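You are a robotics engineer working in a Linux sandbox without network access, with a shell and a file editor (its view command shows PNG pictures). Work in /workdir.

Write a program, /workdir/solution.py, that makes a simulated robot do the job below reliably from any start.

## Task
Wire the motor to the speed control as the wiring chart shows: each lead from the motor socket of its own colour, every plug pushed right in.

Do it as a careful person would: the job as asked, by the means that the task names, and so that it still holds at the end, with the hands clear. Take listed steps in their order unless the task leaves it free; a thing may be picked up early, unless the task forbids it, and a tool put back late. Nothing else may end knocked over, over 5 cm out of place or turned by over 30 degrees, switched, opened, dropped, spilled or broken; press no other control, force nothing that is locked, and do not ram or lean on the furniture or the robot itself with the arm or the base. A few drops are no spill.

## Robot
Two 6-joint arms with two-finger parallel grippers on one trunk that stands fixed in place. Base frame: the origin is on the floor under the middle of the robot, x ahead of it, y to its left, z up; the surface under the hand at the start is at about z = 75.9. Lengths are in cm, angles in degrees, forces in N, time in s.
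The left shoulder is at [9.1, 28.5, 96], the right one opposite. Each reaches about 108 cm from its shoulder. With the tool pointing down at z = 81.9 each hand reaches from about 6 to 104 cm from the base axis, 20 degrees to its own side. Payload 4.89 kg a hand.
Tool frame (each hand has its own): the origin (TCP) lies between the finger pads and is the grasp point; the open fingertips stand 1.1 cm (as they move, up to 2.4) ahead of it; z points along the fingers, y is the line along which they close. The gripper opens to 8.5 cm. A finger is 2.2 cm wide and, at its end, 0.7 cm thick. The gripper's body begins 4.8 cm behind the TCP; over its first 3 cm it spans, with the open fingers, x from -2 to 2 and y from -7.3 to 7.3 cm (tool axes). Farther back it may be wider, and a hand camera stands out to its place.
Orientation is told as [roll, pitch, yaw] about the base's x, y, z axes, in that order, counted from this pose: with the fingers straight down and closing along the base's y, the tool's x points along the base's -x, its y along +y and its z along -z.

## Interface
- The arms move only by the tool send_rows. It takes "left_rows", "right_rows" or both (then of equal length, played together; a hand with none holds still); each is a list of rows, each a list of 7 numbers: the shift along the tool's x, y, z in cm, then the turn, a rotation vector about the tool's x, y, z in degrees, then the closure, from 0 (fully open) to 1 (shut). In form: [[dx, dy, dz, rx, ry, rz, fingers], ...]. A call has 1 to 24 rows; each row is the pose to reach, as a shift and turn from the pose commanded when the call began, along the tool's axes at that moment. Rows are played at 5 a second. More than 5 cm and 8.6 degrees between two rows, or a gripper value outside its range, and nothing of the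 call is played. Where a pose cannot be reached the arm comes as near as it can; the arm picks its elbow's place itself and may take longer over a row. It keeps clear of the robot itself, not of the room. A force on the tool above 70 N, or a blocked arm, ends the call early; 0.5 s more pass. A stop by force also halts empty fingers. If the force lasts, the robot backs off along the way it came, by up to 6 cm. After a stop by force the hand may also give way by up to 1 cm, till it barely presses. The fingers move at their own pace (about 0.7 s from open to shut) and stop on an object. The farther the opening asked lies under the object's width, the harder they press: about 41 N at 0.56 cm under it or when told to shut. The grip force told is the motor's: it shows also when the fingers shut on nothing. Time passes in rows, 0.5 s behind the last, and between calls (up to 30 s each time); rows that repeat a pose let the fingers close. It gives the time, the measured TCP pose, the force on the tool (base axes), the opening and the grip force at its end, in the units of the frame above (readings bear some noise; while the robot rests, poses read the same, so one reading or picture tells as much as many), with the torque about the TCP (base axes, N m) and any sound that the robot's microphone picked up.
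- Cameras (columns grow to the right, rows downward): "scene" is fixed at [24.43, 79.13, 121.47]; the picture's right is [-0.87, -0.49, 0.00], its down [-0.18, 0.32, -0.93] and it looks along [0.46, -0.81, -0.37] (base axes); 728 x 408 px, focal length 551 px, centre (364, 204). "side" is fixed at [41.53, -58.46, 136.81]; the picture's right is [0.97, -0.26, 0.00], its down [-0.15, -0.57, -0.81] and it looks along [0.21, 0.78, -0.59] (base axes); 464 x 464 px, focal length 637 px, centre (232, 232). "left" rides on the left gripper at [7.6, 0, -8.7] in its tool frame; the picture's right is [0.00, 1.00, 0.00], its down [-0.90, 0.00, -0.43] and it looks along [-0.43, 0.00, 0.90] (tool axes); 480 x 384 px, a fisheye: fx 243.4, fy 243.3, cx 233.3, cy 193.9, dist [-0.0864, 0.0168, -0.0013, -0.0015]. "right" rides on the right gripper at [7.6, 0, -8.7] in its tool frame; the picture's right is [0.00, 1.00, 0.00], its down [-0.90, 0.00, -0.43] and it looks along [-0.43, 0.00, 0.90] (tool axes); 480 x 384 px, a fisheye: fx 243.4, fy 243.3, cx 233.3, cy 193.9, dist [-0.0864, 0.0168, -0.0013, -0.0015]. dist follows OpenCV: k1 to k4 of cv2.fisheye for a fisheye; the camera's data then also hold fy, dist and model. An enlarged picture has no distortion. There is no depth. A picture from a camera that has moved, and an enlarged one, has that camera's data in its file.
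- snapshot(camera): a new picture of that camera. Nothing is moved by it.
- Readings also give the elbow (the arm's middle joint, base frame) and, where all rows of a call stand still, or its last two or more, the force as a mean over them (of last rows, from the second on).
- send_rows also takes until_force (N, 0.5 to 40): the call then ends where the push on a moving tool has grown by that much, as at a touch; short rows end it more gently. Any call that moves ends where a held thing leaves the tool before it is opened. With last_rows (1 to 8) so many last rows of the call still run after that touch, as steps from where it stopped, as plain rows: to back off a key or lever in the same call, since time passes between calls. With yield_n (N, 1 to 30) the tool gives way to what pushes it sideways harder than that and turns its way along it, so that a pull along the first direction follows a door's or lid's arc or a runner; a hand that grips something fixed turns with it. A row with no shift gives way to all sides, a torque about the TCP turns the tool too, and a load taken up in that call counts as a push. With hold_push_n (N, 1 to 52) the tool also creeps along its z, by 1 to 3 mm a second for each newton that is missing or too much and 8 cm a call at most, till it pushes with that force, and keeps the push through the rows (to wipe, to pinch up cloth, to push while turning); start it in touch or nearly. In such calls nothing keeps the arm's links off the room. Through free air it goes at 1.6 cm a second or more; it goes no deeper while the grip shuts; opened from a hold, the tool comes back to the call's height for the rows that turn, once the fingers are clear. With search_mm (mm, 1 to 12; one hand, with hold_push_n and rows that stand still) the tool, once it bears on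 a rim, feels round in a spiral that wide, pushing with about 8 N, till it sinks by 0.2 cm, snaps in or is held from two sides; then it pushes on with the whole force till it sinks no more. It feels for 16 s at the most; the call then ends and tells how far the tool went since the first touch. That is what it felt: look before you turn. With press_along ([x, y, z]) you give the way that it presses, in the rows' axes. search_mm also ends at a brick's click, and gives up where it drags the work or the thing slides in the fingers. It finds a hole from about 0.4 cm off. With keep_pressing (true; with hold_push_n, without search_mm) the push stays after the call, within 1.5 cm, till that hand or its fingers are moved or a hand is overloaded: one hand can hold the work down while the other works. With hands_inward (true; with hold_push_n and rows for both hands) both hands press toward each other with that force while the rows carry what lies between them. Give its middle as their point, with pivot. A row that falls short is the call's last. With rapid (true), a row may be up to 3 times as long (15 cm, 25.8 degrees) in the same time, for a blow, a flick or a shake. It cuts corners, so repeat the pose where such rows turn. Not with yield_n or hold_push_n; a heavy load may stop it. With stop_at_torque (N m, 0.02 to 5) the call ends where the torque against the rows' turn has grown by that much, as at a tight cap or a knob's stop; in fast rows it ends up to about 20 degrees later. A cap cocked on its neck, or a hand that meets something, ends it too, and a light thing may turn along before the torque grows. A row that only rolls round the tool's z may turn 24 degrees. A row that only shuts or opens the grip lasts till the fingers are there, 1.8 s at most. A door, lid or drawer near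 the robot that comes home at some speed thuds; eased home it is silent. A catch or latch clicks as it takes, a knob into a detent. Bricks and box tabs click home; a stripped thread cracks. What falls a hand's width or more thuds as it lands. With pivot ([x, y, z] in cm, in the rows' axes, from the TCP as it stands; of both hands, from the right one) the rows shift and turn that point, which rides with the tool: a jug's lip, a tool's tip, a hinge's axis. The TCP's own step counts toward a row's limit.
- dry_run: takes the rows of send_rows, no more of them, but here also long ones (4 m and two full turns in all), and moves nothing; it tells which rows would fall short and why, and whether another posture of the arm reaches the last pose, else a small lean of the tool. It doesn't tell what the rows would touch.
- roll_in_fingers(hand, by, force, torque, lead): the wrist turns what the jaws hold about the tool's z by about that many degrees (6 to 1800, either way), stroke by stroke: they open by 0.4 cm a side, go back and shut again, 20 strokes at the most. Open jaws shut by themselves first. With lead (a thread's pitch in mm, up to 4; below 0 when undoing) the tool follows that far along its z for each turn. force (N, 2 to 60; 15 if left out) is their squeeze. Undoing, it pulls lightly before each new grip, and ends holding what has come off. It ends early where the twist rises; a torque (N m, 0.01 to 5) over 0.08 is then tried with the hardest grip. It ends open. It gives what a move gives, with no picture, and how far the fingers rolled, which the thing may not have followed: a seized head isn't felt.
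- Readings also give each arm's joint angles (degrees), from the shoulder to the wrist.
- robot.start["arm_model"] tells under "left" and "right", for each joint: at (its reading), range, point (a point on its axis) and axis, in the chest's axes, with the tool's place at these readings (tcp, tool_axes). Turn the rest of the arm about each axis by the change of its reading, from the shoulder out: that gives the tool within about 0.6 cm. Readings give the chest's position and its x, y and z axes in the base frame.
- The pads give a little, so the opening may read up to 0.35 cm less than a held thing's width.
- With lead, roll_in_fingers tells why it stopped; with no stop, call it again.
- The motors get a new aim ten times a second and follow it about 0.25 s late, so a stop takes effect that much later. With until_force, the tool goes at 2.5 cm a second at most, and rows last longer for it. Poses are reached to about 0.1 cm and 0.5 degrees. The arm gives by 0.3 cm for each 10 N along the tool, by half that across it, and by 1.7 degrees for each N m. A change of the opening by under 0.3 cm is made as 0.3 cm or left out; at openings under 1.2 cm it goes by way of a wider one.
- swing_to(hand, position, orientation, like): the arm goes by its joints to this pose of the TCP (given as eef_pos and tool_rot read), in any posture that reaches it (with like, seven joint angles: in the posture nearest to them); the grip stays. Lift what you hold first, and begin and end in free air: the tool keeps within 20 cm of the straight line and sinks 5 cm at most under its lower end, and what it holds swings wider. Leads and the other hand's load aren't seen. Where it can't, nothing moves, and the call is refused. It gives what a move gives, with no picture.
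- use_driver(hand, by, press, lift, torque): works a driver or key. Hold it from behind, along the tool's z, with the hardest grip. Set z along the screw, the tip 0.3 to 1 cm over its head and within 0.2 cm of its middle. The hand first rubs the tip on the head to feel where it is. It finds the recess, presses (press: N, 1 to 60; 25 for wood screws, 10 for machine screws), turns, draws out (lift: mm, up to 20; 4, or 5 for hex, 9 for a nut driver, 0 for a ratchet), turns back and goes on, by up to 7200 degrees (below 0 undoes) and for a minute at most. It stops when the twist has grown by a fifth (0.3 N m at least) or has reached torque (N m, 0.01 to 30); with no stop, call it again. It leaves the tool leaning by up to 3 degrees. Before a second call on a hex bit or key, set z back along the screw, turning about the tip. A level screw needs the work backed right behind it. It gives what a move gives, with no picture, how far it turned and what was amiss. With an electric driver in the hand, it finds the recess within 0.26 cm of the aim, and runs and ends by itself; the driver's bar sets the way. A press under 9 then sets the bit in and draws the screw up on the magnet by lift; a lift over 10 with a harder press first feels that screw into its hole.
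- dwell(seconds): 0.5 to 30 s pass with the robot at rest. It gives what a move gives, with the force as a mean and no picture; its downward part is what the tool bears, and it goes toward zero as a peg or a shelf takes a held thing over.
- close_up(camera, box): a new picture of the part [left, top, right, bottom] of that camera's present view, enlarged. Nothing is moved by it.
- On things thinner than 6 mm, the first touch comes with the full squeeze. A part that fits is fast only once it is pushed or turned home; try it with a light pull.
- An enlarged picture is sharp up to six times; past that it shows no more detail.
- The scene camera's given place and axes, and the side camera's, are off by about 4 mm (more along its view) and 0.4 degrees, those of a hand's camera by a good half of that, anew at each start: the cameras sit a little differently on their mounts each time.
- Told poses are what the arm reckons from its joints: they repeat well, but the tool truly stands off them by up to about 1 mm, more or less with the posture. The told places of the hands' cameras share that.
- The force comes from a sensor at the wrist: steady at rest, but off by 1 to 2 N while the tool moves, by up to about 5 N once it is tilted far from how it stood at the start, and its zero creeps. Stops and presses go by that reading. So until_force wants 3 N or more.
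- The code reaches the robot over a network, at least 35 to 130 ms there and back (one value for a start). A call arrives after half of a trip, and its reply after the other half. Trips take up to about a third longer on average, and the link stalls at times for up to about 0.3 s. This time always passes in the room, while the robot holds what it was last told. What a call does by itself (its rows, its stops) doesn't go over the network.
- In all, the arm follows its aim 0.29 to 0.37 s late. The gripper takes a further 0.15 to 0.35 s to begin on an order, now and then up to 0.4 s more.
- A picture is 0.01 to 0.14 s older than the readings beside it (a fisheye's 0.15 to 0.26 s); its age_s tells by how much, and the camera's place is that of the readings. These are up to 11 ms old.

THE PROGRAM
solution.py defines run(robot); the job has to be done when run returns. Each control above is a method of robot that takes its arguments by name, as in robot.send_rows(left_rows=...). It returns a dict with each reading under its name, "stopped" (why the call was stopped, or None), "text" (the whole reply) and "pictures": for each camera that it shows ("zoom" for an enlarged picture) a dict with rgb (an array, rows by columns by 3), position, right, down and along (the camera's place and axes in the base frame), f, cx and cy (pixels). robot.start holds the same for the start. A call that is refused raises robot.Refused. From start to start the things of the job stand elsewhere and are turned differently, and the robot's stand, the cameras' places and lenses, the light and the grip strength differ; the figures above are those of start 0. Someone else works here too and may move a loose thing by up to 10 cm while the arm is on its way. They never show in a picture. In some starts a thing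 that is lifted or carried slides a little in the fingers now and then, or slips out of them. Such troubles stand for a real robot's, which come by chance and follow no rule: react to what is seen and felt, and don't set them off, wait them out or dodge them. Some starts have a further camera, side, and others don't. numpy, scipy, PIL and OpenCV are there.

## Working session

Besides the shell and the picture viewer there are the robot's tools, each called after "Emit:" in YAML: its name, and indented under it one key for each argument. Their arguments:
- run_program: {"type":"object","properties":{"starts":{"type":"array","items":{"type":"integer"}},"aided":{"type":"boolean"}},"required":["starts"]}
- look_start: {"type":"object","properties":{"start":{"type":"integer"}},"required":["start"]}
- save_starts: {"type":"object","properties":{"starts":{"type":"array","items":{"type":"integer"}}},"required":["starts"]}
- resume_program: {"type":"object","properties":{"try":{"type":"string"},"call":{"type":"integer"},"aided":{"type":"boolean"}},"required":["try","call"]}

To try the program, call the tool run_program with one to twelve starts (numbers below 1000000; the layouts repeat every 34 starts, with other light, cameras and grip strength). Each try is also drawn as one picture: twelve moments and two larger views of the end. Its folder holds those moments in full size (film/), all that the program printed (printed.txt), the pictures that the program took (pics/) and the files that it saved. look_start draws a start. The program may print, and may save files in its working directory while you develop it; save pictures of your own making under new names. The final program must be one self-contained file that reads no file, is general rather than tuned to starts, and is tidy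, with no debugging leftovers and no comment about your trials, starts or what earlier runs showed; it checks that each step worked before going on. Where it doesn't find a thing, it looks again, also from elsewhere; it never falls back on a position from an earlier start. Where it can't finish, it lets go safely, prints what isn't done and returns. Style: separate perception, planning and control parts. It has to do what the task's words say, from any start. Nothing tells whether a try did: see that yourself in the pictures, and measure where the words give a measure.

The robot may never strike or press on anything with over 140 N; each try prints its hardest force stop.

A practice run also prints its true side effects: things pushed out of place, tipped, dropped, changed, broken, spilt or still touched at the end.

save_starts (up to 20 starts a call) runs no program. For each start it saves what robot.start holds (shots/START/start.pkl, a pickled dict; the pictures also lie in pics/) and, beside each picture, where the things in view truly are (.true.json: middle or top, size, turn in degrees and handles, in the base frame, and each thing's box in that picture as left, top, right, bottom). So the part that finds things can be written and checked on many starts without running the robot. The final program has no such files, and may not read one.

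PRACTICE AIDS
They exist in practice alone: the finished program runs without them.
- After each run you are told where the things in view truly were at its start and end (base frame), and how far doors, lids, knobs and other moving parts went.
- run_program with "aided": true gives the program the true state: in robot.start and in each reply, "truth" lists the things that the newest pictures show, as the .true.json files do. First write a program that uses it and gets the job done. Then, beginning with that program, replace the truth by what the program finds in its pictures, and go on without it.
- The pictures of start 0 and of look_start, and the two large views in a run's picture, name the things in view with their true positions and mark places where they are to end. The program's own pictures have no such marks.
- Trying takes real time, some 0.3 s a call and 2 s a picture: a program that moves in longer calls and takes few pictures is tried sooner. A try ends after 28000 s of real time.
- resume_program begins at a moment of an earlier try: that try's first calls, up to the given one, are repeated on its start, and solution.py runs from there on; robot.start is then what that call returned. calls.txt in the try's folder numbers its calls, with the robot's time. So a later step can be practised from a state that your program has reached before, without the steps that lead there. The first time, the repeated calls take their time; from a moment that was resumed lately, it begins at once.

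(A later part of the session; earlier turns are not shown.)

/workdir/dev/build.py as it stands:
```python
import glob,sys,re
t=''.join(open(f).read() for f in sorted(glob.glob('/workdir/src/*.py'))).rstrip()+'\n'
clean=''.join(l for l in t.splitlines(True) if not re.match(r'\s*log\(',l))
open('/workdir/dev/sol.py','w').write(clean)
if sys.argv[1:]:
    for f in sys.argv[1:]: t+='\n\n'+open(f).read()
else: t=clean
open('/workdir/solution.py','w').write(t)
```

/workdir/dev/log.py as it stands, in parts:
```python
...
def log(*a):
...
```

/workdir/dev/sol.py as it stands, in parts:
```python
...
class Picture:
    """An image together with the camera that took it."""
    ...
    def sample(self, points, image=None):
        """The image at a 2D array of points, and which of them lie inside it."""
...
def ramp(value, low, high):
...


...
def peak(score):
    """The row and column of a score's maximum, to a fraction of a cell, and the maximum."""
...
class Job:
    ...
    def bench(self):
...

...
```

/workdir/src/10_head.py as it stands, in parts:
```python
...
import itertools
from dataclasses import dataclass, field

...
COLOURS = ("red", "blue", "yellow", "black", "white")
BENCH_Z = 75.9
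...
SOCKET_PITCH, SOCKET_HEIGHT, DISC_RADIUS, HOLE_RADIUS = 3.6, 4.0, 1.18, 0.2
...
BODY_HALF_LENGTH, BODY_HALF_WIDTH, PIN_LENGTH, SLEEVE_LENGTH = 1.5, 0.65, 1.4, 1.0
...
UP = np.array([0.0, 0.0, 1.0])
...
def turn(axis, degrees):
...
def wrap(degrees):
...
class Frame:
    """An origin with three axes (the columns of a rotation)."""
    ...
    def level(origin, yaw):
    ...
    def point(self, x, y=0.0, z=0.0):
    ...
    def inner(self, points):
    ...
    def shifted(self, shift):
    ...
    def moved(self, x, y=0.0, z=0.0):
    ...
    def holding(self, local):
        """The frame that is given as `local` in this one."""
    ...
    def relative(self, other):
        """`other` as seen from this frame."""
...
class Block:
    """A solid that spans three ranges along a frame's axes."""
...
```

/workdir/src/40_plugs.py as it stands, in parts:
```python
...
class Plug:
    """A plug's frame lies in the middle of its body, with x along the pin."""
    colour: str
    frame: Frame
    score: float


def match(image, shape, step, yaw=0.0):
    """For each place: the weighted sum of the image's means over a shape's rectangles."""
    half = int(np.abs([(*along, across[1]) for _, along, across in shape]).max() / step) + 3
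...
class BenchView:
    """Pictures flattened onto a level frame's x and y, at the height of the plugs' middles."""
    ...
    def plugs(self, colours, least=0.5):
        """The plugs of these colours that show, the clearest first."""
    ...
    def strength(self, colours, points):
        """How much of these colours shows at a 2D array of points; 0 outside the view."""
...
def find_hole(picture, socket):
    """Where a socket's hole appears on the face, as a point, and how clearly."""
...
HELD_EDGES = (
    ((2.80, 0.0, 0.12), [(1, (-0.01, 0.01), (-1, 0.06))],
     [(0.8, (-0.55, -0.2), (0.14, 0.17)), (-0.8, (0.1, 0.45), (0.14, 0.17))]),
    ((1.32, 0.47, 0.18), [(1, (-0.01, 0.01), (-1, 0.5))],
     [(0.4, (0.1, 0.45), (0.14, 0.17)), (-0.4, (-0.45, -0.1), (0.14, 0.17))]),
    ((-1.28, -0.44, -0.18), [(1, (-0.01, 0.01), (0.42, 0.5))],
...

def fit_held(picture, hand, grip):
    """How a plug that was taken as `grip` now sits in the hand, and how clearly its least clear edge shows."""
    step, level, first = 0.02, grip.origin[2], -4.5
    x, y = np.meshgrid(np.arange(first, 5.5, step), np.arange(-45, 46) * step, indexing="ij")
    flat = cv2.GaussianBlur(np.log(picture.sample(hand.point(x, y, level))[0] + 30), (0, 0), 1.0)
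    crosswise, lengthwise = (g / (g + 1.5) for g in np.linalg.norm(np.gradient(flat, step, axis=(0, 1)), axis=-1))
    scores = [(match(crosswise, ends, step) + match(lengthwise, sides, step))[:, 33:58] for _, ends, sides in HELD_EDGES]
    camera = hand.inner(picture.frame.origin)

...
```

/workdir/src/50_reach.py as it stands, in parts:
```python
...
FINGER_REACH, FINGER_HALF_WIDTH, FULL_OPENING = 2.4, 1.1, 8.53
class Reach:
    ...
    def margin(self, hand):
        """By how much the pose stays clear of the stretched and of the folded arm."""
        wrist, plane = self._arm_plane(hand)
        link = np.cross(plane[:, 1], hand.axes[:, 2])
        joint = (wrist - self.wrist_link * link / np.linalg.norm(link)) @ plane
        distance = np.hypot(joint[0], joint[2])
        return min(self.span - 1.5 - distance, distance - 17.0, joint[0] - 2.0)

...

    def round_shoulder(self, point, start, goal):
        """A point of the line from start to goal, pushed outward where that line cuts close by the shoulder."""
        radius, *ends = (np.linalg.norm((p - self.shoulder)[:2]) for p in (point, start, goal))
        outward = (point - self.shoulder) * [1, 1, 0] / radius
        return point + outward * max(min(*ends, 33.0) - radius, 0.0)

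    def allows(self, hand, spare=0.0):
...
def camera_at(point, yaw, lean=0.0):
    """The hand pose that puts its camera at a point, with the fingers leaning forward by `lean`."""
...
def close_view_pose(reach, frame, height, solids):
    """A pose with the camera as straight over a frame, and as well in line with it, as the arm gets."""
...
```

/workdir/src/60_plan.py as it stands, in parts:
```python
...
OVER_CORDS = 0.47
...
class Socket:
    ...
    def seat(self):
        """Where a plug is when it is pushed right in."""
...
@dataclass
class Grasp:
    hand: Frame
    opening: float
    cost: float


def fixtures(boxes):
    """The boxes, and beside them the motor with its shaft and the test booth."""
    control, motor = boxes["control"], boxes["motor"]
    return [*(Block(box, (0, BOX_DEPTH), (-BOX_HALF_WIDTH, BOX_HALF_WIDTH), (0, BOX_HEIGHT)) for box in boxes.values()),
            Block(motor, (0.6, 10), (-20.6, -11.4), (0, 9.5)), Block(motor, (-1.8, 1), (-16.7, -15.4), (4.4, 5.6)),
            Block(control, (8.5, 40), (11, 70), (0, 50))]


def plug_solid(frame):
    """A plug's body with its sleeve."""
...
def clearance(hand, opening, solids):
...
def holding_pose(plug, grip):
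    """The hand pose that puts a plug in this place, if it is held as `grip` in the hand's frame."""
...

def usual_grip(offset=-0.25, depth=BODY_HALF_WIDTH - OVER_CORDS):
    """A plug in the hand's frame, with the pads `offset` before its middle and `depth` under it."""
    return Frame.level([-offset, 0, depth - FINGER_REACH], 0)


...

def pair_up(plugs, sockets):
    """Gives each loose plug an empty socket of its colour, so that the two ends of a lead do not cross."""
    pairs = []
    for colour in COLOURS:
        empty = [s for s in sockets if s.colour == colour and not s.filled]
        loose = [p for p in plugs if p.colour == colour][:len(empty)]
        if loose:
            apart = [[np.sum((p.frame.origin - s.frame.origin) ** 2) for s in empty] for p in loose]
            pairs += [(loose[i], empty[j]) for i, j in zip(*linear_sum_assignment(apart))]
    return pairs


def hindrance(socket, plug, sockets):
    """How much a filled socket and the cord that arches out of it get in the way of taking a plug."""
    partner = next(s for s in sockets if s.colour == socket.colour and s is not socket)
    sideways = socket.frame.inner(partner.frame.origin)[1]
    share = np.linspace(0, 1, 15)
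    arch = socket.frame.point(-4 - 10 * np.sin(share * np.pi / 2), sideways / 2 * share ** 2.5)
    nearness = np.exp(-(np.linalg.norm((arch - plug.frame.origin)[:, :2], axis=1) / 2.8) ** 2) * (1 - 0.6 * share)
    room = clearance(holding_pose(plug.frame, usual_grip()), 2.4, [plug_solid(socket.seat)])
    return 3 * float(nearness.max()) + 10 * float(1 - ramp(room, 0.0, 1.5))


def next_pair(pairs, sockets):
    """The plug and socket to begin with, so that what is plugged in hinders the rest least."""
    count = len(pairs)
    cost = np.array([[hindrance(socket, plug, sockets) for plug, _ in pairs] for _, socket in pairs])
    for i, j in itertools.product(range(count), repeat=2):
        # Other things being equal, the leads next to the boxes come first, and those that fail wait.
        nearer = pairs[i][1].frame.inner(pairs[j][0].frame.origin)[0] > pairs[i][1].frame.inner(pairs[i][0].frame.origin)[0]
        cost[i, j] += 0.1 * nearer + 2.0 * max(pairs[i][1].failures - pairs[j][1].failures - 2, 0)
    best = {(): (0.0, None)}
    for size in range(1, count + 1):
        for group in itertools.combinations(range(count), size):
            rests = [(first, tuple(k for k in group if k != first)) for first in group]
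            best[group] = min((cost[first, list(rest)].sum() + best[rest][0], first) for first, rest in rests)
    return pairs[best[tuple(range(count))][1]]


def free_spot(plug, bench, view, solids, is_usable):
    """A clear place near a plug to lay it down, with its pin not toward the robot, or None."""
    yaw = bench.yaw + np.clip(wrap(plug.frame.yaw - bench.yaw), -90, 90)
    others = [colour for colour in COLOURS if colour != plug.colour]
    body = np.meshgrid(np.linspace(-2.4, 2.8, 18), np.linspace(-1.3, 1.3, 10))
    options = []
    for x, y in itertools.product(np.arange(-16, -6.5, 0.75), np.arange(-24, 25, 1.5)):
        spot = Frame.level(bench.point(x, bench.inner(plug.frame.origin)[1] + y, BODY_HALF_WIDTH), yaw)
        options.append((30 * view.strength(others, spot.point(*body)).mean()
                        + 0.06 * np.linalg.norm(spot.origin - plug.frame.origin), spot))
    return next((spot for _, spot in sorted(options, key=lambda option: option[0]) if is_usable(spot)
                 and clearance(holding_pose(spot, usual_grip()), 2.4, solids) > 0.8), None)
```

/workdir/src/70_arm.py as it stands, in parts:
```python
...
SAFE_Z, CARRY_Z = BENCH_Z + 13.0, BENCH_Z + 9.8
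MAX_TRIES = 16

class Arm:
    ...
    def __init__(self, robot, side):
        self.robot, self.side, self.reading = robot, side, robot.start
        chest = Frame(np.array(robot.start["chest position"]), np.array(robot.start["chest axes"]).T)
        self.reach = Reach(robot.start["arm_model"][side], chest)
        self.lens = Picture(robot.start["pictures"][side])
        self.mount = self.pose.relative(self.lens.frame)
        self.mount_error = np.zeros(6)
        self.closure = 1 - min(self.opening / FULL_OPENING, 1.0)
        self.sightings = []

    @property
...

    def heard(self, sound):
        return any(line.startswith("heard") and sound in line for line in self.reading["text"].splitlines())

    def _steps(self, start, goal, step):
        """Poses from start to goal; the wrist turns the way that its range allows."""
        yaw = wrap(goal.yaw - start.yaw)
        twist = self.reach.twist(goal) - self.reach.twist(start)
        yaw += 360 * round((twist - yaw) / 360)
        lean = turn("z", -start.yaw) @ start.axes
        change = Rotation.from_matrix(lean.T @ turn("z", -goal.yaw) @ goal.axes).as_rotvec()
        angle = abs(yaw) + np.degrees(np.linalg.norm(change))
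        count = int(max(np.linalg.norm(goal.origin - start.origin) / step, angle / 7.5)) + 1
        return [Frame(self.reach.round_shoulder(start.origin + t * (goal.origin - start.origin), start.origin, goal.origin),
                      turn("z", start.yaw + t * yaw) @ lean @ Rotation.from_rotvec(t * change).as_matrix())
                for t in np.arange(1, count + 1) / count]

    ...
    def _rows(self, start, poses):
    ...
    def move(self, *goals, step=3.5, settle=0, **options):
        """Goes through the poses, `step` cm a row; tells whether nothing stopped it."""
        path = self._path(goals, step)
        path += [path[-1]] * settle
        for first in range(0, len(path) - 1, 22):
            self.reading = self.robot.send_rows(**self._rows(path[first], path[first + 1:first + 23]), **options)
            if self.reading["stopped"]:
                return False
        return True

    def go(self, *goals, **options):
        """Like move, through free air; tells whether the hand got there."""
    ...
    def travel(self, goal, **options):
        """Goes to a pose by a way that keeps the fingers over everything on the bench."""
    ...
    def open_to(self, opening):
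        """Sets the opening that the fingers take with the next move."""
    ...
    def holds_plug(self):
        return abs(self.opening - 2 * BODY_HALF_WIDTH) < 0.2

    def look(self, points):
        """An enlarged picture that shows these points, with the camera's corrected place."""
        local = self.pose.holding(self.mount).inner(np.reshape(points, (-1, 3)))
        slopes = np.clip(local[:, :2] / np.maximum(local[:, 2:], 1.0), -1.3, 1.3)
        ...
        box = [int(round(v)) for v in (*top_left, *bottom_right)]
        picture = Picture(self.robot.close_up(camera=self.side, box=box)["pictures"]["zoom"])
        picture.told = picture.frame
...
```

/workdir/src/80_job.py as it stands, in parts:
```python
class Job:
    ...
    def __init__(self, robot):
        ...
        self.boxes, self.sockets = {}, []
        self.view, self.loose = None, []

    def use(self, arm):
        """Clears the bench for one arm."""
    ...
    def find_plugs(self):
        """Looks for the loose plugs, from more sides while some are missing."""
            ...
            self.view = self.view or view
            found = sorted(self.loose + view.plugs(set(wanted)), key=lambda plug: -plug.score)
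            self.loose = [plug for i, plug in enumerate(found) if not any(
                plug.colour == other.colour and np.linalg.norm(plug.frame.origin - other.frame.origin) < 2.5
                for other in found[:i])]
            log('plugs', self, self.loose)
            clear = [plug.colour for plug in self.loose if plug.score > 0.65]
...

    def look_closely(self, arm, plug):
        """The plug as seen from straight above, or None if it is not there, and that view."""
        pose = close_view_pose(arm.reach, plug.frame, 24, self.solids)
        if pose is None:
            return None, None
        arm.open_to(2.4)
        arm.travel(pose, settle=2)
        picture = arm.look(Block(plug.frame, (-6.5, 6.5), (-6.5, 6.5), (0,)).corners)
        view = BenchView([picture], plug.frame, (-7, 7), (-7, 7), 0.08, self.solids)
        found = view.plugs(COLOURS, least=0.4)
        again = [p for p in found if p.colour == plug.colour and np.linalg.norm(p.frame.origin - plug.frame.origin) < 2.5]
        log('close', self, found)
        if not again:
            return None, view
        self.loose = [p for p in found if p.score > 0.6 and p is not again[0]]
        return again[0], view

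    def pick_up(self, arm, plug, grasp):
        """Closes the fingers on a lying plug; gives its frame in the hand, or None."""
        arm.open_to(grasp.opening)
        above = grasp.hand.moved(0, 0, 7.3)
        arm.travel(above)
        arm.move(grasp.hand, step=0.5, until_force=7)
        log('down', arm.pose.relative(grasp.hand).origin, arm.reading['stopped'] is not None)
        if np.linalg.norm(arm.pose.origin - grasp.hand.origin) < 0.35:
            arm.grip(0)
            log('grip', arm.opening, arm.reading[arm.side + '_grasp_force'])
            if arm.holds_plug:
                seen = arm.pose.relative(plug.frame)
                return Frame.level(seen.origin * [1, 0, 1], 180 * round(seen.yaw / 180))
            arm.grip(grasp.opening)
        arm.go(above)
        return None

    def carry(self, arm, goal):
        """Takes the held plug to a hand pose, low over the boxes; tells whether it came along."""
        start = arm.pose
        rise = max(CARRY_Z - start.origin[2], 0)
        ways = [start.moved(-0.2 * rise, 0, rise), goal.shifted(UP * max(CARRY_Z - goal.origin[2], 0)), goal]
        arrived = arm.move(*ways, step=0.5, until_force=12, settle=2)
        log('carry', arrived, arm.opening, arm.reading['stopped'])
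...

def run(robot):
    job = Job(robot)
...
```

```bash
cd /workdir && cp -r src /tmp/src_v1 && python3 - <<'E'
import re
p='src/40_plugs.py'; t=open(p).read()
i=t.index('def fit_held')
t=t[:i]+'''def fit_held(picture, expected):
    """Where a held plug is that should be at `expected`, and how clearly its least clear edge shows."""
    step, first = 0.02, -4.8
    x, y = np.meshgrid(np.arange(first, 5.5, step), np.arange(-45, 46) * step, indexing="ij")
    flat = cv2.GaussianBlur(np.log(picture.sample(expected.point(x, y))[0] + 30), (0, 0), 1.0)
    crosswise, lengthwise = (g / (g + 1.5) for g in np.linalg.norm(np.gradient(flat, step, axis=(0, 1)), axis=-1))
    scores = [(match(crosswise, ends, step) + match(lengthwise, sides, step))[:, 33:58]
              for _, ends, sides in HELD_EDGES]
    camera = expected.inner(picture.frame.origin)

    def rows(along, height, pitch):
        """Where the edges show if the plug has slid forward, has risen and tips down by so much."""
        cos, sin = np.cos(np.radians(pitch)), np.sin(np.radians(pitch))
        for (forward, up, radius), _, _ in HELD_EDGES:
            ahead = (along + forward) * cos + up * sin - camera[0]
            below = camera[2] - height + (along + forward) * sin - up * cos
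            slope = np.tan(np.arctan2(ahead, below) + radius / np.hypot(ahead, below))
            yield (camera[0] + slope * camera[2] - first) / step

    spread = np.array([0.3, 0.08, 4.0])
    trials = np.meshgrid(np.linspace(-1.2, 1.2, 61), np.linspace(-0.6, 0.6, 21), np.linspace(-25, 25, 41))
    trial_rows = [np.clip(np.round(r).astype(int), 5, len(x) - 6).ravel() for r in rows(*trials)]
    oddness = np.sqrt(sum((t.ravel() / s) ** 2 for t, s in zip(trials, spread)))
    total = sum(ndimage.maximum_filter1d(s, 3, axis=0)[r] for s, r in zip(scores, trial_rows))
    trial, column = np.unravel_index((total - 0.03 * oddness[:, None]).argmax(), total.shape)
    left = max(column - 2, 0)
    peaks = [peak(s[r[trial] - 4:r[trial] + 5, left:column + 3]) for s, r in zip(scores, trial_rows)]
    seen = np.array([r[trial] - 4 + place[0] for r, (place, _) in zip(trial_rows, peaks)])
    along, height, pitch = least_squares(lambda v: np.concatenate([(list(rows(*v)) - seen) / 0.7, v / spread]),
                                         np.zeros(3), loss="soft_l1").x
    sideways = (left + peaks[0][0][1] - 12) * step
    found = Frame(np.array([0, sideways, height]), turn("y", pitch)).moved(along)
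    return expected.holding(found), min(clarity for _, clarity in peaks)


'''
open(p,'w').write(t)
p='src/10_head.py'; t=open(p).read()
t=t.replace('from dataclasses import dataclass, field','from dataclasses import dataclass')
open(p,'w').write(t)
p='src/50_reach.py'; t=open(p).read()
t=t.replace('self.span - 1.5 - distance','self.span - 0.8 - distance')
open(p,'w').write(t)

p='src/60_plan.py'; t=open(p).read()
t=t.replace('''class Grasp:
    hand: Frame
    opening: float
    cost: float
''','''class Grasp:
    """The hand comes down `entry` cm before its place and slides back to it; `grip` is the plug in the hand."""
    hand: Frame
    grip: Frame
    opening: float
    cost: float
    entry: float = 0.0

    @property
    def way_in(self):
        landing = self.hand.moved(self.entry)
        return [landing.moved(0, 0, 7.3), landing, self.hand]
''')
i=t.index('def usual_grip'); j=t.index('def pair_up')
t=t[:i]+'''def grip_of(about=0.0, lean=0.0, offset=-0.25, depth=BODY_HALF_WIDTH - OVER_CORDS):
    """A plug in the frame of a hand that is turned about it and leans forward.

    The fingertips are `offset` before the plug's middle and `depth` under it.
    """
    return Frame(np.array([-offset, 0, depth - FINGER_REACH]), turn("y", lean) @ turn("z", -about))


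def side_grasps(plug, lean, view):
    """Ways to take a lying plug by its sides; a hand that rolls gets nearer to a box."""
    options = itertools.product((0, 180), (0, 7, -7, 14, -14), (-0.25, 0.1, -0.7), (2.4, 1.9), (0, 2.0, 3.5, -2.5))
    for about, roll, offset, opening, entry in options:
        tilt = lean if about == 0 and entry == 0 else 0
        corner = (opening / 2 + 0.62) * np.sin(np.radians(abs(roll))) + FINGER_HALF_WIDTH * np.sin(np.radians(tilt))
        grip = grip_of(about, tilt, offset, min(BODY_HALF_WIDTH - OVER_CORDS, 0.55 - corner))
        hand = holding_pose(Frame(plug.frame.origin, plug.frame.axes @ turn("x", roll)), grip)
        cost = about / 20 + (roll / 10) ** 2 + abs(offset + 0.25) + (2.4 - opening) + 2 * (lean - tilt)
        if entry:
            cost += 1.2 + 0.1 * abs(entry) + 0.5 * (entry < 0)
        yield Grasp(hand, grip, opening, cost + cords_in_the_way(plug, hand.moved(entry), opening, view), entry)


def end_grasps(plug):
    """Ways to pinch the two ends of a plug's body, over its pin and sleeve: good enough to shift it."""
    for about, askew, lean, offset in itertools.product((90, -90), (0, 10, -10, 20, -20), (0, 7, 14, 21),
                                                        (0, -0.4, -0.75, -1.05)):
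        grip = grip_of(about, lean, offset, -0.12)
        hand = holding_pose(Frame(plug.frame.origin, plug.frame.axes @ turn("z", askew)), grip)
        yield Grasp(hand, grip, 3.8 + 0.015 * abs(askew), 6 + (askew / 14) ** 2 + (lean / 12) ** 2 + offset ** 2)


def plan_grasp(plug, reach, solids, view, lean, failures):
    """The best way to take a lying plug, or None; after failures other ways get their turn."""
    chance = np.random.default_rng(failures)
    options = [*side_grasps(plug, lean, view), *end_grasps(plug)]
    if failures % 4 == 3:
        options = list(end_grasps(plug)) + [replace(grasp, cost=grasp.cost + 12) for grasp in options]
    for grasp in sorted(options, key=lambda grasp: grasp.cost + chance.uniform(0, min(2.0 * failures, 8))):
        if all(reach.allows(pose) and clearance(pose, grasp.opening, solids) > 0.12 for pose in grasp.way_in[:0:-1]):
            return grasp
    return None


def cords_in_the_way(plug, hand, opening, view):
    """A cost for other leads' cords that lie between the pads or under the fingertips."""
    others = [colour for colour in COLOURS if colour != plug.colour]
    along = np.linspace(-1.3, 1.3, 14)[:, None]
    over = view.strength(others, hand.point(along, np.linspace(-0.5, 0.5, 6), -FINGER_REACH))
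    beside = np.linspace(0.9, opening / 2 + 0.7, 6)
    under = view.strength(others, hand.point(along, np.concatenate([beside, -beside]), -FINGER_REACH))
    return 20 * float(over.mean()) + float(under.mean())


def lean_to_reach(reach, socket):
    """How far the hand has to lean forward to get a plug to this socket; None if it is too far off."""
    for lean, spare in ((0, 0.8), (6, 0.8), (12, 0.0)):
        if all(reach.allows(holding_pose(socket.seat.moved(0, 0, z), grip_of(lean=lean)), spare) for z in (0, 1)):
            return lean
    return None


def can_insert(reach, socket, grip, solids):
    """Whether a plug that sits in the hand like this can be pushed home."""
    hand = holding_pose(socket.seat, grip)
    tips = grip.inner([0, 0, -FINGER_REACH])
    return (grip.axes[0, 0] > 0.9 and socket.frame.axes[:, 0] @ hand.axes[:, 2] < 0.11
            and tips[0] > -1.7 and tips[2] < 0.3 and reach.allows(hand) and clearance(hand, 1.3, solids) > 0.05)


'''+t[j:]
i=t.index('def hindrance'); j=t.index('def next_pair')
t=t[:i]+'''def hindrance(socket, plug, sockets):
    """How much a filled socket and the cord that arches out of it get in the way of taking a plug."""
    partner = next(s for s in sockets if s.colour == socket.colour and s is not socket)
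    sideways = socket.frame.inner(partner.frame.origin)[1]
    share = np.linspace(0, 1, 15)
    arch = socket.frame.point(-4 - 10 * np.sin(share * np.pi / 2), sideways / 2 * share ** 2.5)
    nearness = np.exp(-(np.linalg.norm((arch - plug.frame.origin)[:, :2], axis=1) / 2.8) ** 2) * (1 - 0.6 * share)
    x, y, _ = socket.frame.inner(plug.frame.origin)
    overhang = ramp(x, -8.0, -6.5) * (1 - ramp(abs(y), *((3.9, 5.0) if x > -4.0 else (2.3, 3.6))))
    return 3 * float(nearness.max()) + 10 * float(overhang)


'''+t[j:]
i=t.index('def free_spot')
t=t[:i]+'''def free_spots(plug, bench, view):
    """Places to lay a plug down with its pin not toward the robot; the clearest and nearest come first."""
    yaw = bench.yaw + np.clip(wrap(plug.frame.yaw - bench.yaw), -90, 90)
    others = [colour for colour in COLOURS if colour != plug.colour]
    body, around = (np.meshgrid(np.linspace(-2.4, 2.8, 18), np.linspace(-half, half, 10)) for half in (0.9, 1.9))
    options = []
    for x, y in itertools.product(np.arange(-16, -5.9, 0.5), np.arange(-24, 25, 1.5)):
        spot = Frame.level(bench.point(x, bench.inner(plug.frame.origin)[1] + y, BODY_HALF_WIDTH), yaw)
        clutter = sum(weight * view.strength(others, spot.point(*part)).mean() for weight, part in ((25, body), (5, around)))
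        options.append((clutter + 0.1 * np.linalg.norm(spot.origin - plug.frame.origin), spot))
    return [spot for _, spot in sorted(options, key=lambda option: option[0])]


'''
open(p,'w').write(t)
p='src/10_head.py'; t=open(p).read()
t=t.replace('from dataclasses import dataclass','from dataclasses import dataclass, replace')
open(p,'w').write(t)
E
grep -n "usual_grip" src/*.py
```

```text
src/80_job.py:185:                    and any(a.reach.allows(holding_pose(spot, usual_grip()), 2.0) for a in takers))
src/80_job.py:204:        return all(arm.reach.allows(holding_pose(socket.seat.moved(0, 0, z), usual_grip()), 0.3) for z in (0, 4))
src/80_job.py:209:            room = min(arm.reach.margin(holding_pose(frame, usual_grip())) for frame in (plug.frame, socket.seat))
```

```bash
cd /workdir && python3 - <<'E'
p='src/60_plan.py'; t=open(p).read()
t=t.replace('''    options = [*side_grasps(plug, lean, view), *end_grasps(plug)]
    if failures % 4 == 3:
        options = list(end_grasps(plug)) + [replace(grasp, cost=grasp.cost + 12) for grasp in options]
''','''    options = list(end_grasps(plug))
    if failures % 4 != 3:
        options += side_grasps(plug, lean, view)
''')
open(p,'w').write(t)
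p='src/10_head.py'; t=open(p).read()
t=t.replace('from dataclasses import dataclass, replace','from dataclasses import dataclass')
open(p,'w').write(t)

p='src/70_arm.py'; t=open(p).read()
t=t.replace('MAX_TRIES = 16','MAX_TRIES = 36')
t=t.replace('''        self.sightings = []
''','''        self.sightings, self.sounds = [], ""
''')
t=t.replace('''    def heard(self, sound):
        return any(line.startswith("heard") and sound in line for line in self.reading["text"].splitlines())
''','''    def _listen(self, reply):
        self.sounds += "".join(line for line in reply["text"].splitlines() if line.startswith("heard"))
        return reply
''')
t=t.replace('''            self.reading = self.robot.send_rows(**self._rows(path[first], path[first + 1:first + 23]), **options)
''','''            rows = self._rows(path[first], path[first + 1:first + 23])
            self.reading = self._listen(self.robot.send_rows(**rows, **options))
''')
t=t.replace('''        return abs(self.opening - 2 * BODY_HALF_WIDTH) < 0.2
''','''        """Whether the shut fingers stand as far apart as a plug is wide or long."""
        return self.closure == 1 and (abs(self.opening - 2 * BODY_HALF_WIDTH) < 0.2
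                                      or abs(self.opening - 2 * BODY_HALF_LENGTH) < 0.35)
''')
t=t.replace('''Picture(self.robot.close_up(camera=self.side, box=box)["pictures"]["zoom"])''','''Picture(self._listen(self.robot.close_up(camera=self.side, box=box))["pictures"]["zoom"])''')
t=t.replace('''        return [Frame(self.reach.round_shoulder(start.origin + t * (goal.origin - start.origin), start.origin, goal.origin),
''','''        return [Frame(self.reach.round_shoulder(start.origin, goal.origin, t),
''')
open(p,'w').write(t)
p='src/50_reach.py'; t=open(p).read()
t=t.replace('''    def round_shoulder(self, point, start, goal):
        """A point of the line from start to goal, pushed outward where that line cuts close by the shoulder."""
''','''    def round_shoulder(self, start, goal, share):
        """A point of the line from start to goal, pushed outward where that line cuts close by the shoulder."""
        point = start + share * (goal - start)
''')
open(p,'w').write(t)

p='src/80_job.py'; t=open(p).read()
t=t.replace('''        self.view, self.loose = None, []

    def use''','''        self.view, self.loose, self.mirages = None, [], []

    def use''')
t=t.replace('''            found = sorted(self.loose + view.plugs(set(wanted)), key=lambda plug: -plug.score)
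            self.loose = [plug for i, plug in enumerate(found) if not any(
                plug.colour == other.colour and np.linalg.norm(plug.frame.origin - other.frame.origin) < 2.5
                for other in found[:i])]
''','''            found = sorted(self.loose + view.plugs(set(wanted)), key=lambda plug: -plug.score)
            self.loose = [plug for i, plug in enumerate(found) if not any(map(plug.is_same, found[:i] + self.mirages))]
''')
i=t.index('    def look_closely'); j=t.index('def run(robot)')
t=t[:i]+'''    def look_closely(self, arm, plug):
        """The plug as seen from straight above, or None if it is not there, and that view."""
        pose = close_view_pose(arm.reach, plug.frame, 24, self.solids)
        if pose is None:
            return None, None
        arm.open_to(2.4)
        arm.travel(pose, settle=2)
        picture = arm.look(Block(plug.frame, (-6.5, 6.5), (-6.5, 6.5), (0,)).corners)
        view = BenchView([picture], plug.frame, (-7, 7), (-7, 7), 0.08, self.solids)
        found = view.plugs(COLOURS, least=0.4)
        log('close', self, found)
        again = next(filter(plug.is_same, found), None)
        self.loose = [other for other in found if other.score > 0.6 and other is not again]
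        if again is None:
            self.mirages.append(plug)
        return again, view

    def pick_up(self, arm, plug, grasp):
        """Closes the fingers on a lying plug; gives its frame in the hand, or None."""
        above, landing, place = grasp.way_in
        arm.open_to(grasp.opening)
        if not arm.travel(above):
            return None
        arm.move(landing, step=0.5, until_force=5)
        if grasp.entry and np.linalg.norm(arm.pose.origin - landing.origin) < 0.55:
            arm.move(place.shifted(arm.pose.origin - landing.origin), step=0.4, until_force=5)
        log('down', arm.pose.relative(place).origin, arm.reading['stopped'] is not None)
        if np.linalg.norm(arm.pose.origin - place.origin) < 0.6:
            arm.grip(0)
            log('grip', arm.opening, arm.reading[arm.side + '_grasp_force'])
            if arm.holds_plug:
                return Frame(arm.pose.inner(plug.frame.origin) * [1, 0, 1], grasp.grip.axes)
            arm.grip(grasp.opening)
        arm.go(arm.pose.moved(0, 0, 7.3))
        return None

    def carry(self, arm, *goals):
        """Takes the held plug through these hand poses, gently; tells whether it came along."""
        arrived = arm.move(*goals, step=0.5, until_force=7, settle=2)
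        log('carry', arrived, arm.opening, arm.reading['stopped'])
        return arrived and arm.holds_plug

    def carry_over(self, arm, goal):
        """Carries the plug to a hand pose, at a height where it passes over everything on the bench."""
        rise = max(CARRY_Z - arm.pose.origin[2], 0)
        lifted = arm.pose.shifted(rise * (UP - 0.2 * arm.pose.axes[:, 0] * [1, 1, 0]))
        return self.carry(arm, lifted, goal.shifted(UP * max(CARRY_Z - goal.origin[2], 0)), goal)

    def lay_down(self, arm, plug, grip, socket):
        """Lays the held plug on a clear spot, from which it can be taken to its socket."""
        takers = [a for a in self.workers if lean_to_reach(a.reach, socket) is not None]
        solids = self.solids + [plug_solid(other.frame) for other in self.loose]

        def is_usable(spot):
            leave, take = holding_pose(spot, grip), holding_pose(spot, grip_of())
            return (arm.reach.allows(leave, 0.5) and any(a.reach.allows(take, 1.5) for a in takers)
                    and min(clearance(leave, arm.opening + 1, solids), clearance(take, 2.4, solids)) > 0.4)

        spot = next(filter(is_usable, free_spots(plug, self.bench, self.view)), None)
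        log('spot', spot and self.bench.relative(spot))
        if spot is not None:
            lifted, goal = arm.pose.shifted(2 * UP), holding_pose(spot.shifted(2 * UP), grip)
            midway = Frame((lifted.origin + goal.origin) / 2, goal.axes)
            if np.linalg.norm(goal.origin - lifted.origin) < 10 and clearance(midway, arm.opening, self.solids) > 0.5:
                self.carry(arm, lifted, goal)
            else:
                self.carry_over(arm, goal)
        arrived = spot is not None and arm.holds_plug
        self.let_go(arm)
        return arrived

    def let_go(self, arm):
        """Lowers whatever the fingers hold to the bench, opens them and lifts the hand."""
        if arm.opening > 0.3:
            lowest = BENCH_Z + FINGER_REACH + OVER_CORDS
            arm.move(arm.pose.shifted(UP * (lowest - arm.pose.origin[2])), step=0.3, until_force=3)
        arm.grip(max(arm.opening + 1.0, 2.2))
        arm.go(arm.pose.moved(0, 0, 7))

    # ---------------------------------------------------------------- plugging in

    def choose_arm(self, plug, socket):
        def fitness(arm):
            takes = max(arm.reach.margin(holding_pose(plug.frame, grip_of(about))) for about in (0, 180))
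            gives = arm.reach.margin(holding_pose(socket.seat, grip_of()))
            return takes > 0, lean_to_reach(arm.reach, socket) is not None, min(takes, gives, 3.0), arm is self.active
        return max(self.workers, key=fitness)

    def connect(self, plug, socket):
        """One try at getting a plug into its socket, or else to a better place; tells whether it got on."""
        arm = self.use(self.choose_arm(plug, socket))
        plug, view = self.look_closely(arm, plug)
        if plug is None:
            return False
        solids = self.solids + [plug_solid(other.frame) for other in self.loose]
        grasp = plan_grasp(plug, arm.reach, solids, view, lean_to_reach(arm.reach, socket) or 0, socket.failures)
        log('grasp', arm.side, grasp and (grasp.opening, grasp.cost, grasp.entry, grasp.hand.relative(plug.frame)))
        grip = grasp and self.pick_up(arm, plug, grasp)
        if grip is None:
            return False
        if not can_insert(arm.reach, socket, grip, self.solids):
            return self.lay_down(arm, plug, grip, socket)
        for _ in range(3):
            if not self.carry_over(arm, holding_pose(socket.seat.moved(-10.4, 0, 3.6), grip)):
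                break
            grip = self.check_grip(arm, grip)
            if not can_insert(arm.reach, socket, grip, self.solids):
                break
            if self.insert(arm, socket, grip):
                return True
            if not arm.holds_plug:
                break
        if arm.holds_plug:
            self.lay_down(arm, plug, grip, socket)
        else:
            self.let_go(arm)
        return False

    def check_grip(self, arm, grip):
        """How the plug sits in the hand now, as far as the camera shows it."""
        expected = arm.pose.holding(grip)
        found, clarity = fit_held(arm.look(Block(expected, (-2.8, 3.8), (-1.2, 1.2), (-0.7, 0.7)).corners), expected)
        log('held', expected.relative(found), clarity)
        return arm.pose.relative(found) if clarity > 0.6 else grip

    def insert(self, arm, socket, grip):
        """Pushes the held plug home and lets go of it; if that fails the hand backs off."""
        def pose(depth, y=0.0, z=0.0):
            return holding_pose(socket.seat.moved(depth - PIN_LENGTH, y, z), grip)

        def depth():
            return socket.frame.inner(arm.pose.holding(grip).point(BODY_HALF_LENGTH + PIN_LENGTH))[0]

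        if not self.carry(arm, pose(-1.2, 0, 3.6), pose(-1.2)):
            return False
        hole, clarity = find_hole(self.look_at_hole(arm, socket), socket.frame)
        y = socket.frame.inner(hole)[1] if clarity > 0.8 else 0.0
        log('hole', y, clarity)
        for dy, dz in ((0, 0), (0, 0.15), (0, -0.15), (0.15, 0), (-0.15, 0)):
            arm.sounds = arm.sounds.replace("snap", "")
            arm.move(pose(-0.5, y + dy, dz), pose(0.65, y + dy, dz), step=0.15, until_force=9)
            log('probe', dy, dz, depth(), arm.reading['stopped'] is not None)
            for force in (20, 26):
                if depth() > 0.3 and "snap" not in arm.sounds:
                    arm.move(arm.pose.shifted(2.0 * socket.frame.axes[:, 0]), step=0.2, until_force=force)
                    log('push', depth(), 'snap' in arm.sounds)
            if "snap" in arm.sounds:
                socket.filled = True
                arm.grip(2.2)
                arm.go(arm.pose.moved(0, 0, 6))
                return True
            arm.move(pose(-0.6, y + dy, dz), step=0.5)
        arm.move(pose(-2.0))
        return False

    def look_at_hole(self, arm, socket):
        return arm.look(Block(socket.frame, (0,), (-2, 2), (-3.5, 1.6)).corners)

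    def check_seats(self):
        for name, box in self.boxes.items():
            for y in (-4.5, 4.5):
                pose = camera_at(box.point(-4, y, 24), box.yaw)
                arm = self.use(max(self.workers, key=lambda a: (min(a.reach.margin(pose), 1.0), a is self.active)))
                arm.travel(pose, settle=2)
                arm.look(Block(box, (-7, 1), (y - 6, y + 6), (SOCKET_HEIGHT,)).corners)

    # ---------------------------------------------------------------- the whole job

    def wire(self):
        for _ in range(MAX_TRIES):
            if all(s.filled for s in self.sockets):
                break
            self.find_plugs()
            pairs = pair_up(self.loose, self.sockets)
            if not pairs:
                break
            plug, socket = next_pair(pairs, self.sockets)
            log('NEXT', self, [plug], socket.box, socket.failures)
            socket.failures += not self.connect(plug, socket)
        self.check_seats()


'''+t[j:]
open(p,'w').write(t)
p='src/40_plugs.py'; t=open(p).read()
t=t.replace('''    frame: Frame
    score: float
''','''    frame: Frame
    score: float

    def is_same(self, other):
        return self.colour == other.colour and np.linalg.norm(self.frame.origin - other.frame.origin) < 2.5
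''')
open(p,'w').write(t)
E
cat > dev/lg.sh <<'E'
for d in "$@"; do echo "== $d"; grep -v "plugs \|close \|survey\| fit \| control \[\| motor \[" $d/log.txt | cut -c1-170 | awk '/NEXT/{printf "\n"} {printf "%s | ", $0}' | sed 's/[0-9]* #[0-9]* \(grasp\|down\|grip\|carry\|hole\|probe\|push\|held\|spot\|  !\)/\1/g; s/carry True [13].[0-9]* None | //g; s/  ! heard: snap | //g; s/-\?0\.00\b/0/g; s/ False//g; s/\([0-9]\.[0-9]\)0\b/\1/g'; echo; done
E
python3 dev/build.py dev/log.py && python3 -c "import sys; sys.path.insert(0,'dev'); import sol"
```

```text
(no output)
```

Emit:
run_program:
  starts: [13,5,1,22]
  aided: true

```text
start 13: the program ran to its end; ended at 515 s after 244 calls; force stops 0; side effects: none; picture: runs/012_start13/film.png
truly, at the start (base frame, cm): yellow patch lead middle [72.9, -12.2, 76.2]; yellow plug middle [72.9, 8.3, 76.5], turned 69.0 degrees; yellow plug middle [73.0, -32.7, 76.5], turned -85.0 degrees; white patch lead middle [76.0, -11.7, 76.2]; white plug middle [75.9, 8.8, 76.5], turned 75.0 degrees; white plug middle [76.0, -32.2, 76.5], turned -94.0 degrees; black patch lead middle [79.0, -17.8, 76.2]; black plug middle [78.9, 2.7, 76.5], turned 79.0 degrees; black plug middle [78.9, -38.3, 76.5], turned -88.0 degrees; blue patch lead middle [81.9, -1.2, 76.2]; blue plug middle [82.9, 19.3, 76.5], turned 114.0 degrees; blue plug middle [80.9, -21.7, 76.5], turned -107.0 degrees; red patch lead middle [84.3, -14.6, 76.2]; red plug middle [86.3, 5.8, 76.5], turned 90.0 degrees; red plug middle [82.5, -35.0, 76.5], turned -101.0 degrees
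truly, at the end (base frame, cm): yellow patch lead middle [77.6, -17.4, 78.7]; yellow plug middle [86.2, -4.1, 79.9], turned 49.0 degrees; yellow plug middle [86.2, -30.7, 79.9], turned -65.0 degrees; white patch lead middle [77.8, -6.8, 78.7]; white plug middle [86.2, 6.7, 79.9], turned 60.0 degrees; white plug middle [86.2, -19.9, 79.9], turned 66.0 degrees; black patch lead middle [76.2, -17.6, 77.8]; black plug middle [86.2, -7.7, 79.9], turned 178.0 degrees; black plug middle [86.2, -27.1, 79.9], turned 142.0 degrees; blue patch lead middle [76.5, -6.0, 77.7]; blue plug middle [86.2, 3.1, 79.9], turned 100.0 degrees; blue plug middle [86.2, -16.3, 79.9], turned -84.0 degrees; red patch lead middle [78.4, -10.5, 77.8]; red plug middle [86.2, -0.5, 79.9], turned -90.0 degrees; red plug middle [86.2, -23.5, 79.9], turned 90.0 degrees
truly, parts that move: meter switch turns from 0 (shut) to 90 (open) degrees: 0 at the start, 0 to 0 on the way, 0 at the end; red mains switch turns from 0 (shut) to 90 (open) degrees: 0 at the start, 0 to 0 on the way, 0 at the end

start 5: the program ran to its end; ended at 583 s after 289 calls; force stops 0; side effects: none; picture: runs/012_start5/film.png
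truly, at the start (base frame, cm): yellow patch lead middle [62.6, -9.3, 76.2]; yellow plug middle [60.7, 11.1, 76.5], turned 57.0 degrees; yellow plug middle [65.2, -29.6, 76.5], turned -95.0 degrees; white patch lead middle [63.5, 1.5, 76.2]; white plug middle [61.7, 22.0, 76.5], turned 67.0 degrees; white plug middle [65.1, -18.9, 76.5], turned -89.0 degrees; black patch lead middle [68.6, -0.1, 76.2]; black plug middle [68.2, 20.4, 76.5], turned 80.0 degrees; black plug middle [68.8, -20.6, 76.5], turned -87.0 degrees; blue patch lead middle [76.6, 8.1, 76.2]; blue plug middle [76.3, 28.7, 76.5], turned 142.0 degrees; blue plug middle [76.8, -12.4, 76.5], turned -133.0 degrees; red patch lead middle [74.8, -0.8, 76.2]; red plug middle [75.6, 19.6, 76.5], turned 91.0 degrees; red plug middle [75.6, -21.2, 76.5], turned -99.0 degrees
truly, at the end (base frame, cm): yellow patch lead middle [67.6, -7.4, 78.8]; yellow plug middle [76.2, 5.9, 79.9], turned -33.0 degrees; yellow plug middle [76.2, -20.7, 79.9], turned -69.0 degrees; white patch lead middle [67.7, 3.3, 78.7]; white plug middle [76.2, 16.7, 79.9], turned -25.0 degrees; white plug middle [76.2, -9.9, 79.9], turned 133.0 degrees; black patch lead middle [66.7, -6.2, 77.7]; black plug middle [76.2, 2.3, 79.9], turned -36.0 degrees; black plug middle [76.2, -17.1, 79.9], turned -79.0 degrees; blue patch lead middle [67.1, 1.6, 78.0]; blue plug middle [76.2, 13.1, 79.9], turned 154.0 degrees; blue plug middle [76.2, -6.3, 79.9], turned 169.0 degrees; red patch lead middle [66.9, -0.8, 77.9]; red plug middle [76.2, 9.5, 79.9], turned 37.0 degrees; red plug middle [76.1, -13.5, 79.9], turned -104.0 degrees
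truly, parts that move: meter switch turns from 0 (shut) to 90 (open) degrees: 0 at the start, 0 to 0 on the way, 0 at the end; red mains switch turns from 0 (shut) to 90 (open) degrees: 0 at the start, 0 to 0 on the way, 0 at the end

start 1: the program ran to its end; ended at 541 s after 256 calls; force stops 0; side effects: none; picture: runs/012_start1/film.png
truly, at the start (base frame, cm): yellow patch lead middle [67.5, 3.4, 76.2]; yellow plug middle [67.3, 23.9, 76.5], turned 69.0 degrees; yellow plug middle [67.7, -17.1, 76.5], turned -85.0 degrees; white patch lead middle [70.8, 1.8, 76.2]; white plug middle [70.6, 22.3, 76.5], turned 75.0 degrees; white plug middle [70.9, -18.7, 76.5], turned -94.0 degrees; black patch lead middle [73.9, 0.8, 76.2]; black plug middle [73.8, 21.3, 76.5], turned 79.0 degrees; black plug middle [73.8, -19.7, 76.5], turned -88.0 degrees; blue patch lead middle [76.5, 16.6, 76.2]; blue plug middle [73.1, 36.8, 76.5], turned 131.0 degrees; blue plug middle [81.6, -3.1, 76.6], turned -79.0 degrees; red patch lead middle [80.2, 2.2, 76.2]; red plug middle [78.4, 22.5, 76.5], turned 84.0 degrees; red plug middle [81.2, -18.2, 76.5], turned -101.0 degrees
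truly, at the end (base frame, cm): yellow patch lead middle [72.6, -2.4, 78.8]; yellow plug middle [81.2, 10.9, 79.9], turned 73.0 degrees; yellow plug middle [81.2, -15.7, 79.9], turned 80.0 degrees; white patch lead middle [72.8, 8.2, 78.7]; white plug middle [81.2, 21.7, 79.9], turned 94.0 degrees; white plug middle [81.2, -4.9, 79.9], turned -88.0 degrees; black patch lead middle [71.2, -2.5, 77.9]; black plug middle [81.2, 7.3, 79.9], turned 109.0 degrees; black plug middle [81.2, -12.1, 79.9], turned -110.0 degrees; blue patch lead middle [71.3, 8.8, 77.7]; blue plug middle [81.2, 18.1, 79.9], turned -76.0 degrees; blue plug middle [81.2, -1.3, 79.9], turned 129.0 degrees; red patch lead middle [71.9, 2.5, 77.9]; red plug middle [81.2, 14.5, 79.9], turned -92.0 degrees; red plug middle [81.2, -8.5, 79.9], turned 92.0 degrees
truly, parts that move: meter switch turns from 0 (shut) to 90 (open) degrees: 0 at the start, 0 to 0 on the way, 0 at the end

start 22: the program ran to its end; ended at 633 s after 302 calls; force stops 0; side effects: none; picture: runs/012_start22/film.png
truly, at the start (base frame, cm): yellow patch lead middle [66.1, -17.9, 76.2]; yellow plug middle [66.4, 2.6, 76.5], turned 67.0 degrees; yellow plug middle [65.7, -38.4, 76.5], turned -86.0 degrees; white patch lead middle [70.8, -3.4, 76.2]; white plug middle [71.2, 17.1, 76.5], turned 73.0 degrees; white plug middle [70.4, -23.9, 76.5], turned -95.0 degrees; black patch lead middle [72.7, -18.1, 76.2]; black plug middle [73.5, 2.3, 76.5], turned 77.0 degrees; black plug middle [71.8, -38.6, 76.5], turned -90.0 degrees; blue patch lead middle [75.7, -4.5, 76.2]; blue plug middle [75.0, 16.0, 76.5], turned 119.0 degrees; blue plug middle [76.3, -25.0, 76.5], turned -103.0 degrees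; red patch lead middle [81.0, -10.2, 76.2]; red plug middle [81.2, 10.3, 76.5], turned 95.0 degrees; red plug middle [81.0, -30.7, 76.5], turned -96.0 degrees
truly, at the end (base frame, cm): yellow patch lead middle [72.7, -17.2, 78.6]; yellow plug middle [81.2, -4.1, 79.9], turned 87.0 degrees; yellow plug middle [81.2, -30.7, 79.9], turned -27.0 degrees; white patch lead middle [72.7, -6.5, 78.6]; white plug middle [81.2, 6.7, 79.9], turned -115.0 degrees; white plug middle [81.2, -19.9, 79.9], turned 169.0 degrees; black patch lead middle [71.3, -18.0, 77.8]; black plug middle [81.2, -7.7, 79.9], turned 102.0 degrees; black plug middle [81.2, -27.1, 79.9], turned -119.0 degrees; blue patch lead middle [72.5, -4.5, 77.6]; blue plug middle [81.2, 3.1, 79.9], turned 86.0 degrees; blue plug middle [81.2, -16.3, 79.9], turned 60.0 degrees; red patch lead middle [72.7, -10.7, 77.7]; red plug middle [81.2, -0.5, 79.9], turned -39.0 degrees; red plug middle [81.2, -23.5, 79.9], turned 89.0 degrees
truly, parts that move: meter switch turns from 0 (shut) to 90 (open) degrees: 0 at the start, 0 to 0 on the way, 0 at the end; red mains switch turns from 0 (shut) to 90 (open) degrees: 0 at the start, 0 to 0 on the way, 0 at the end
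```

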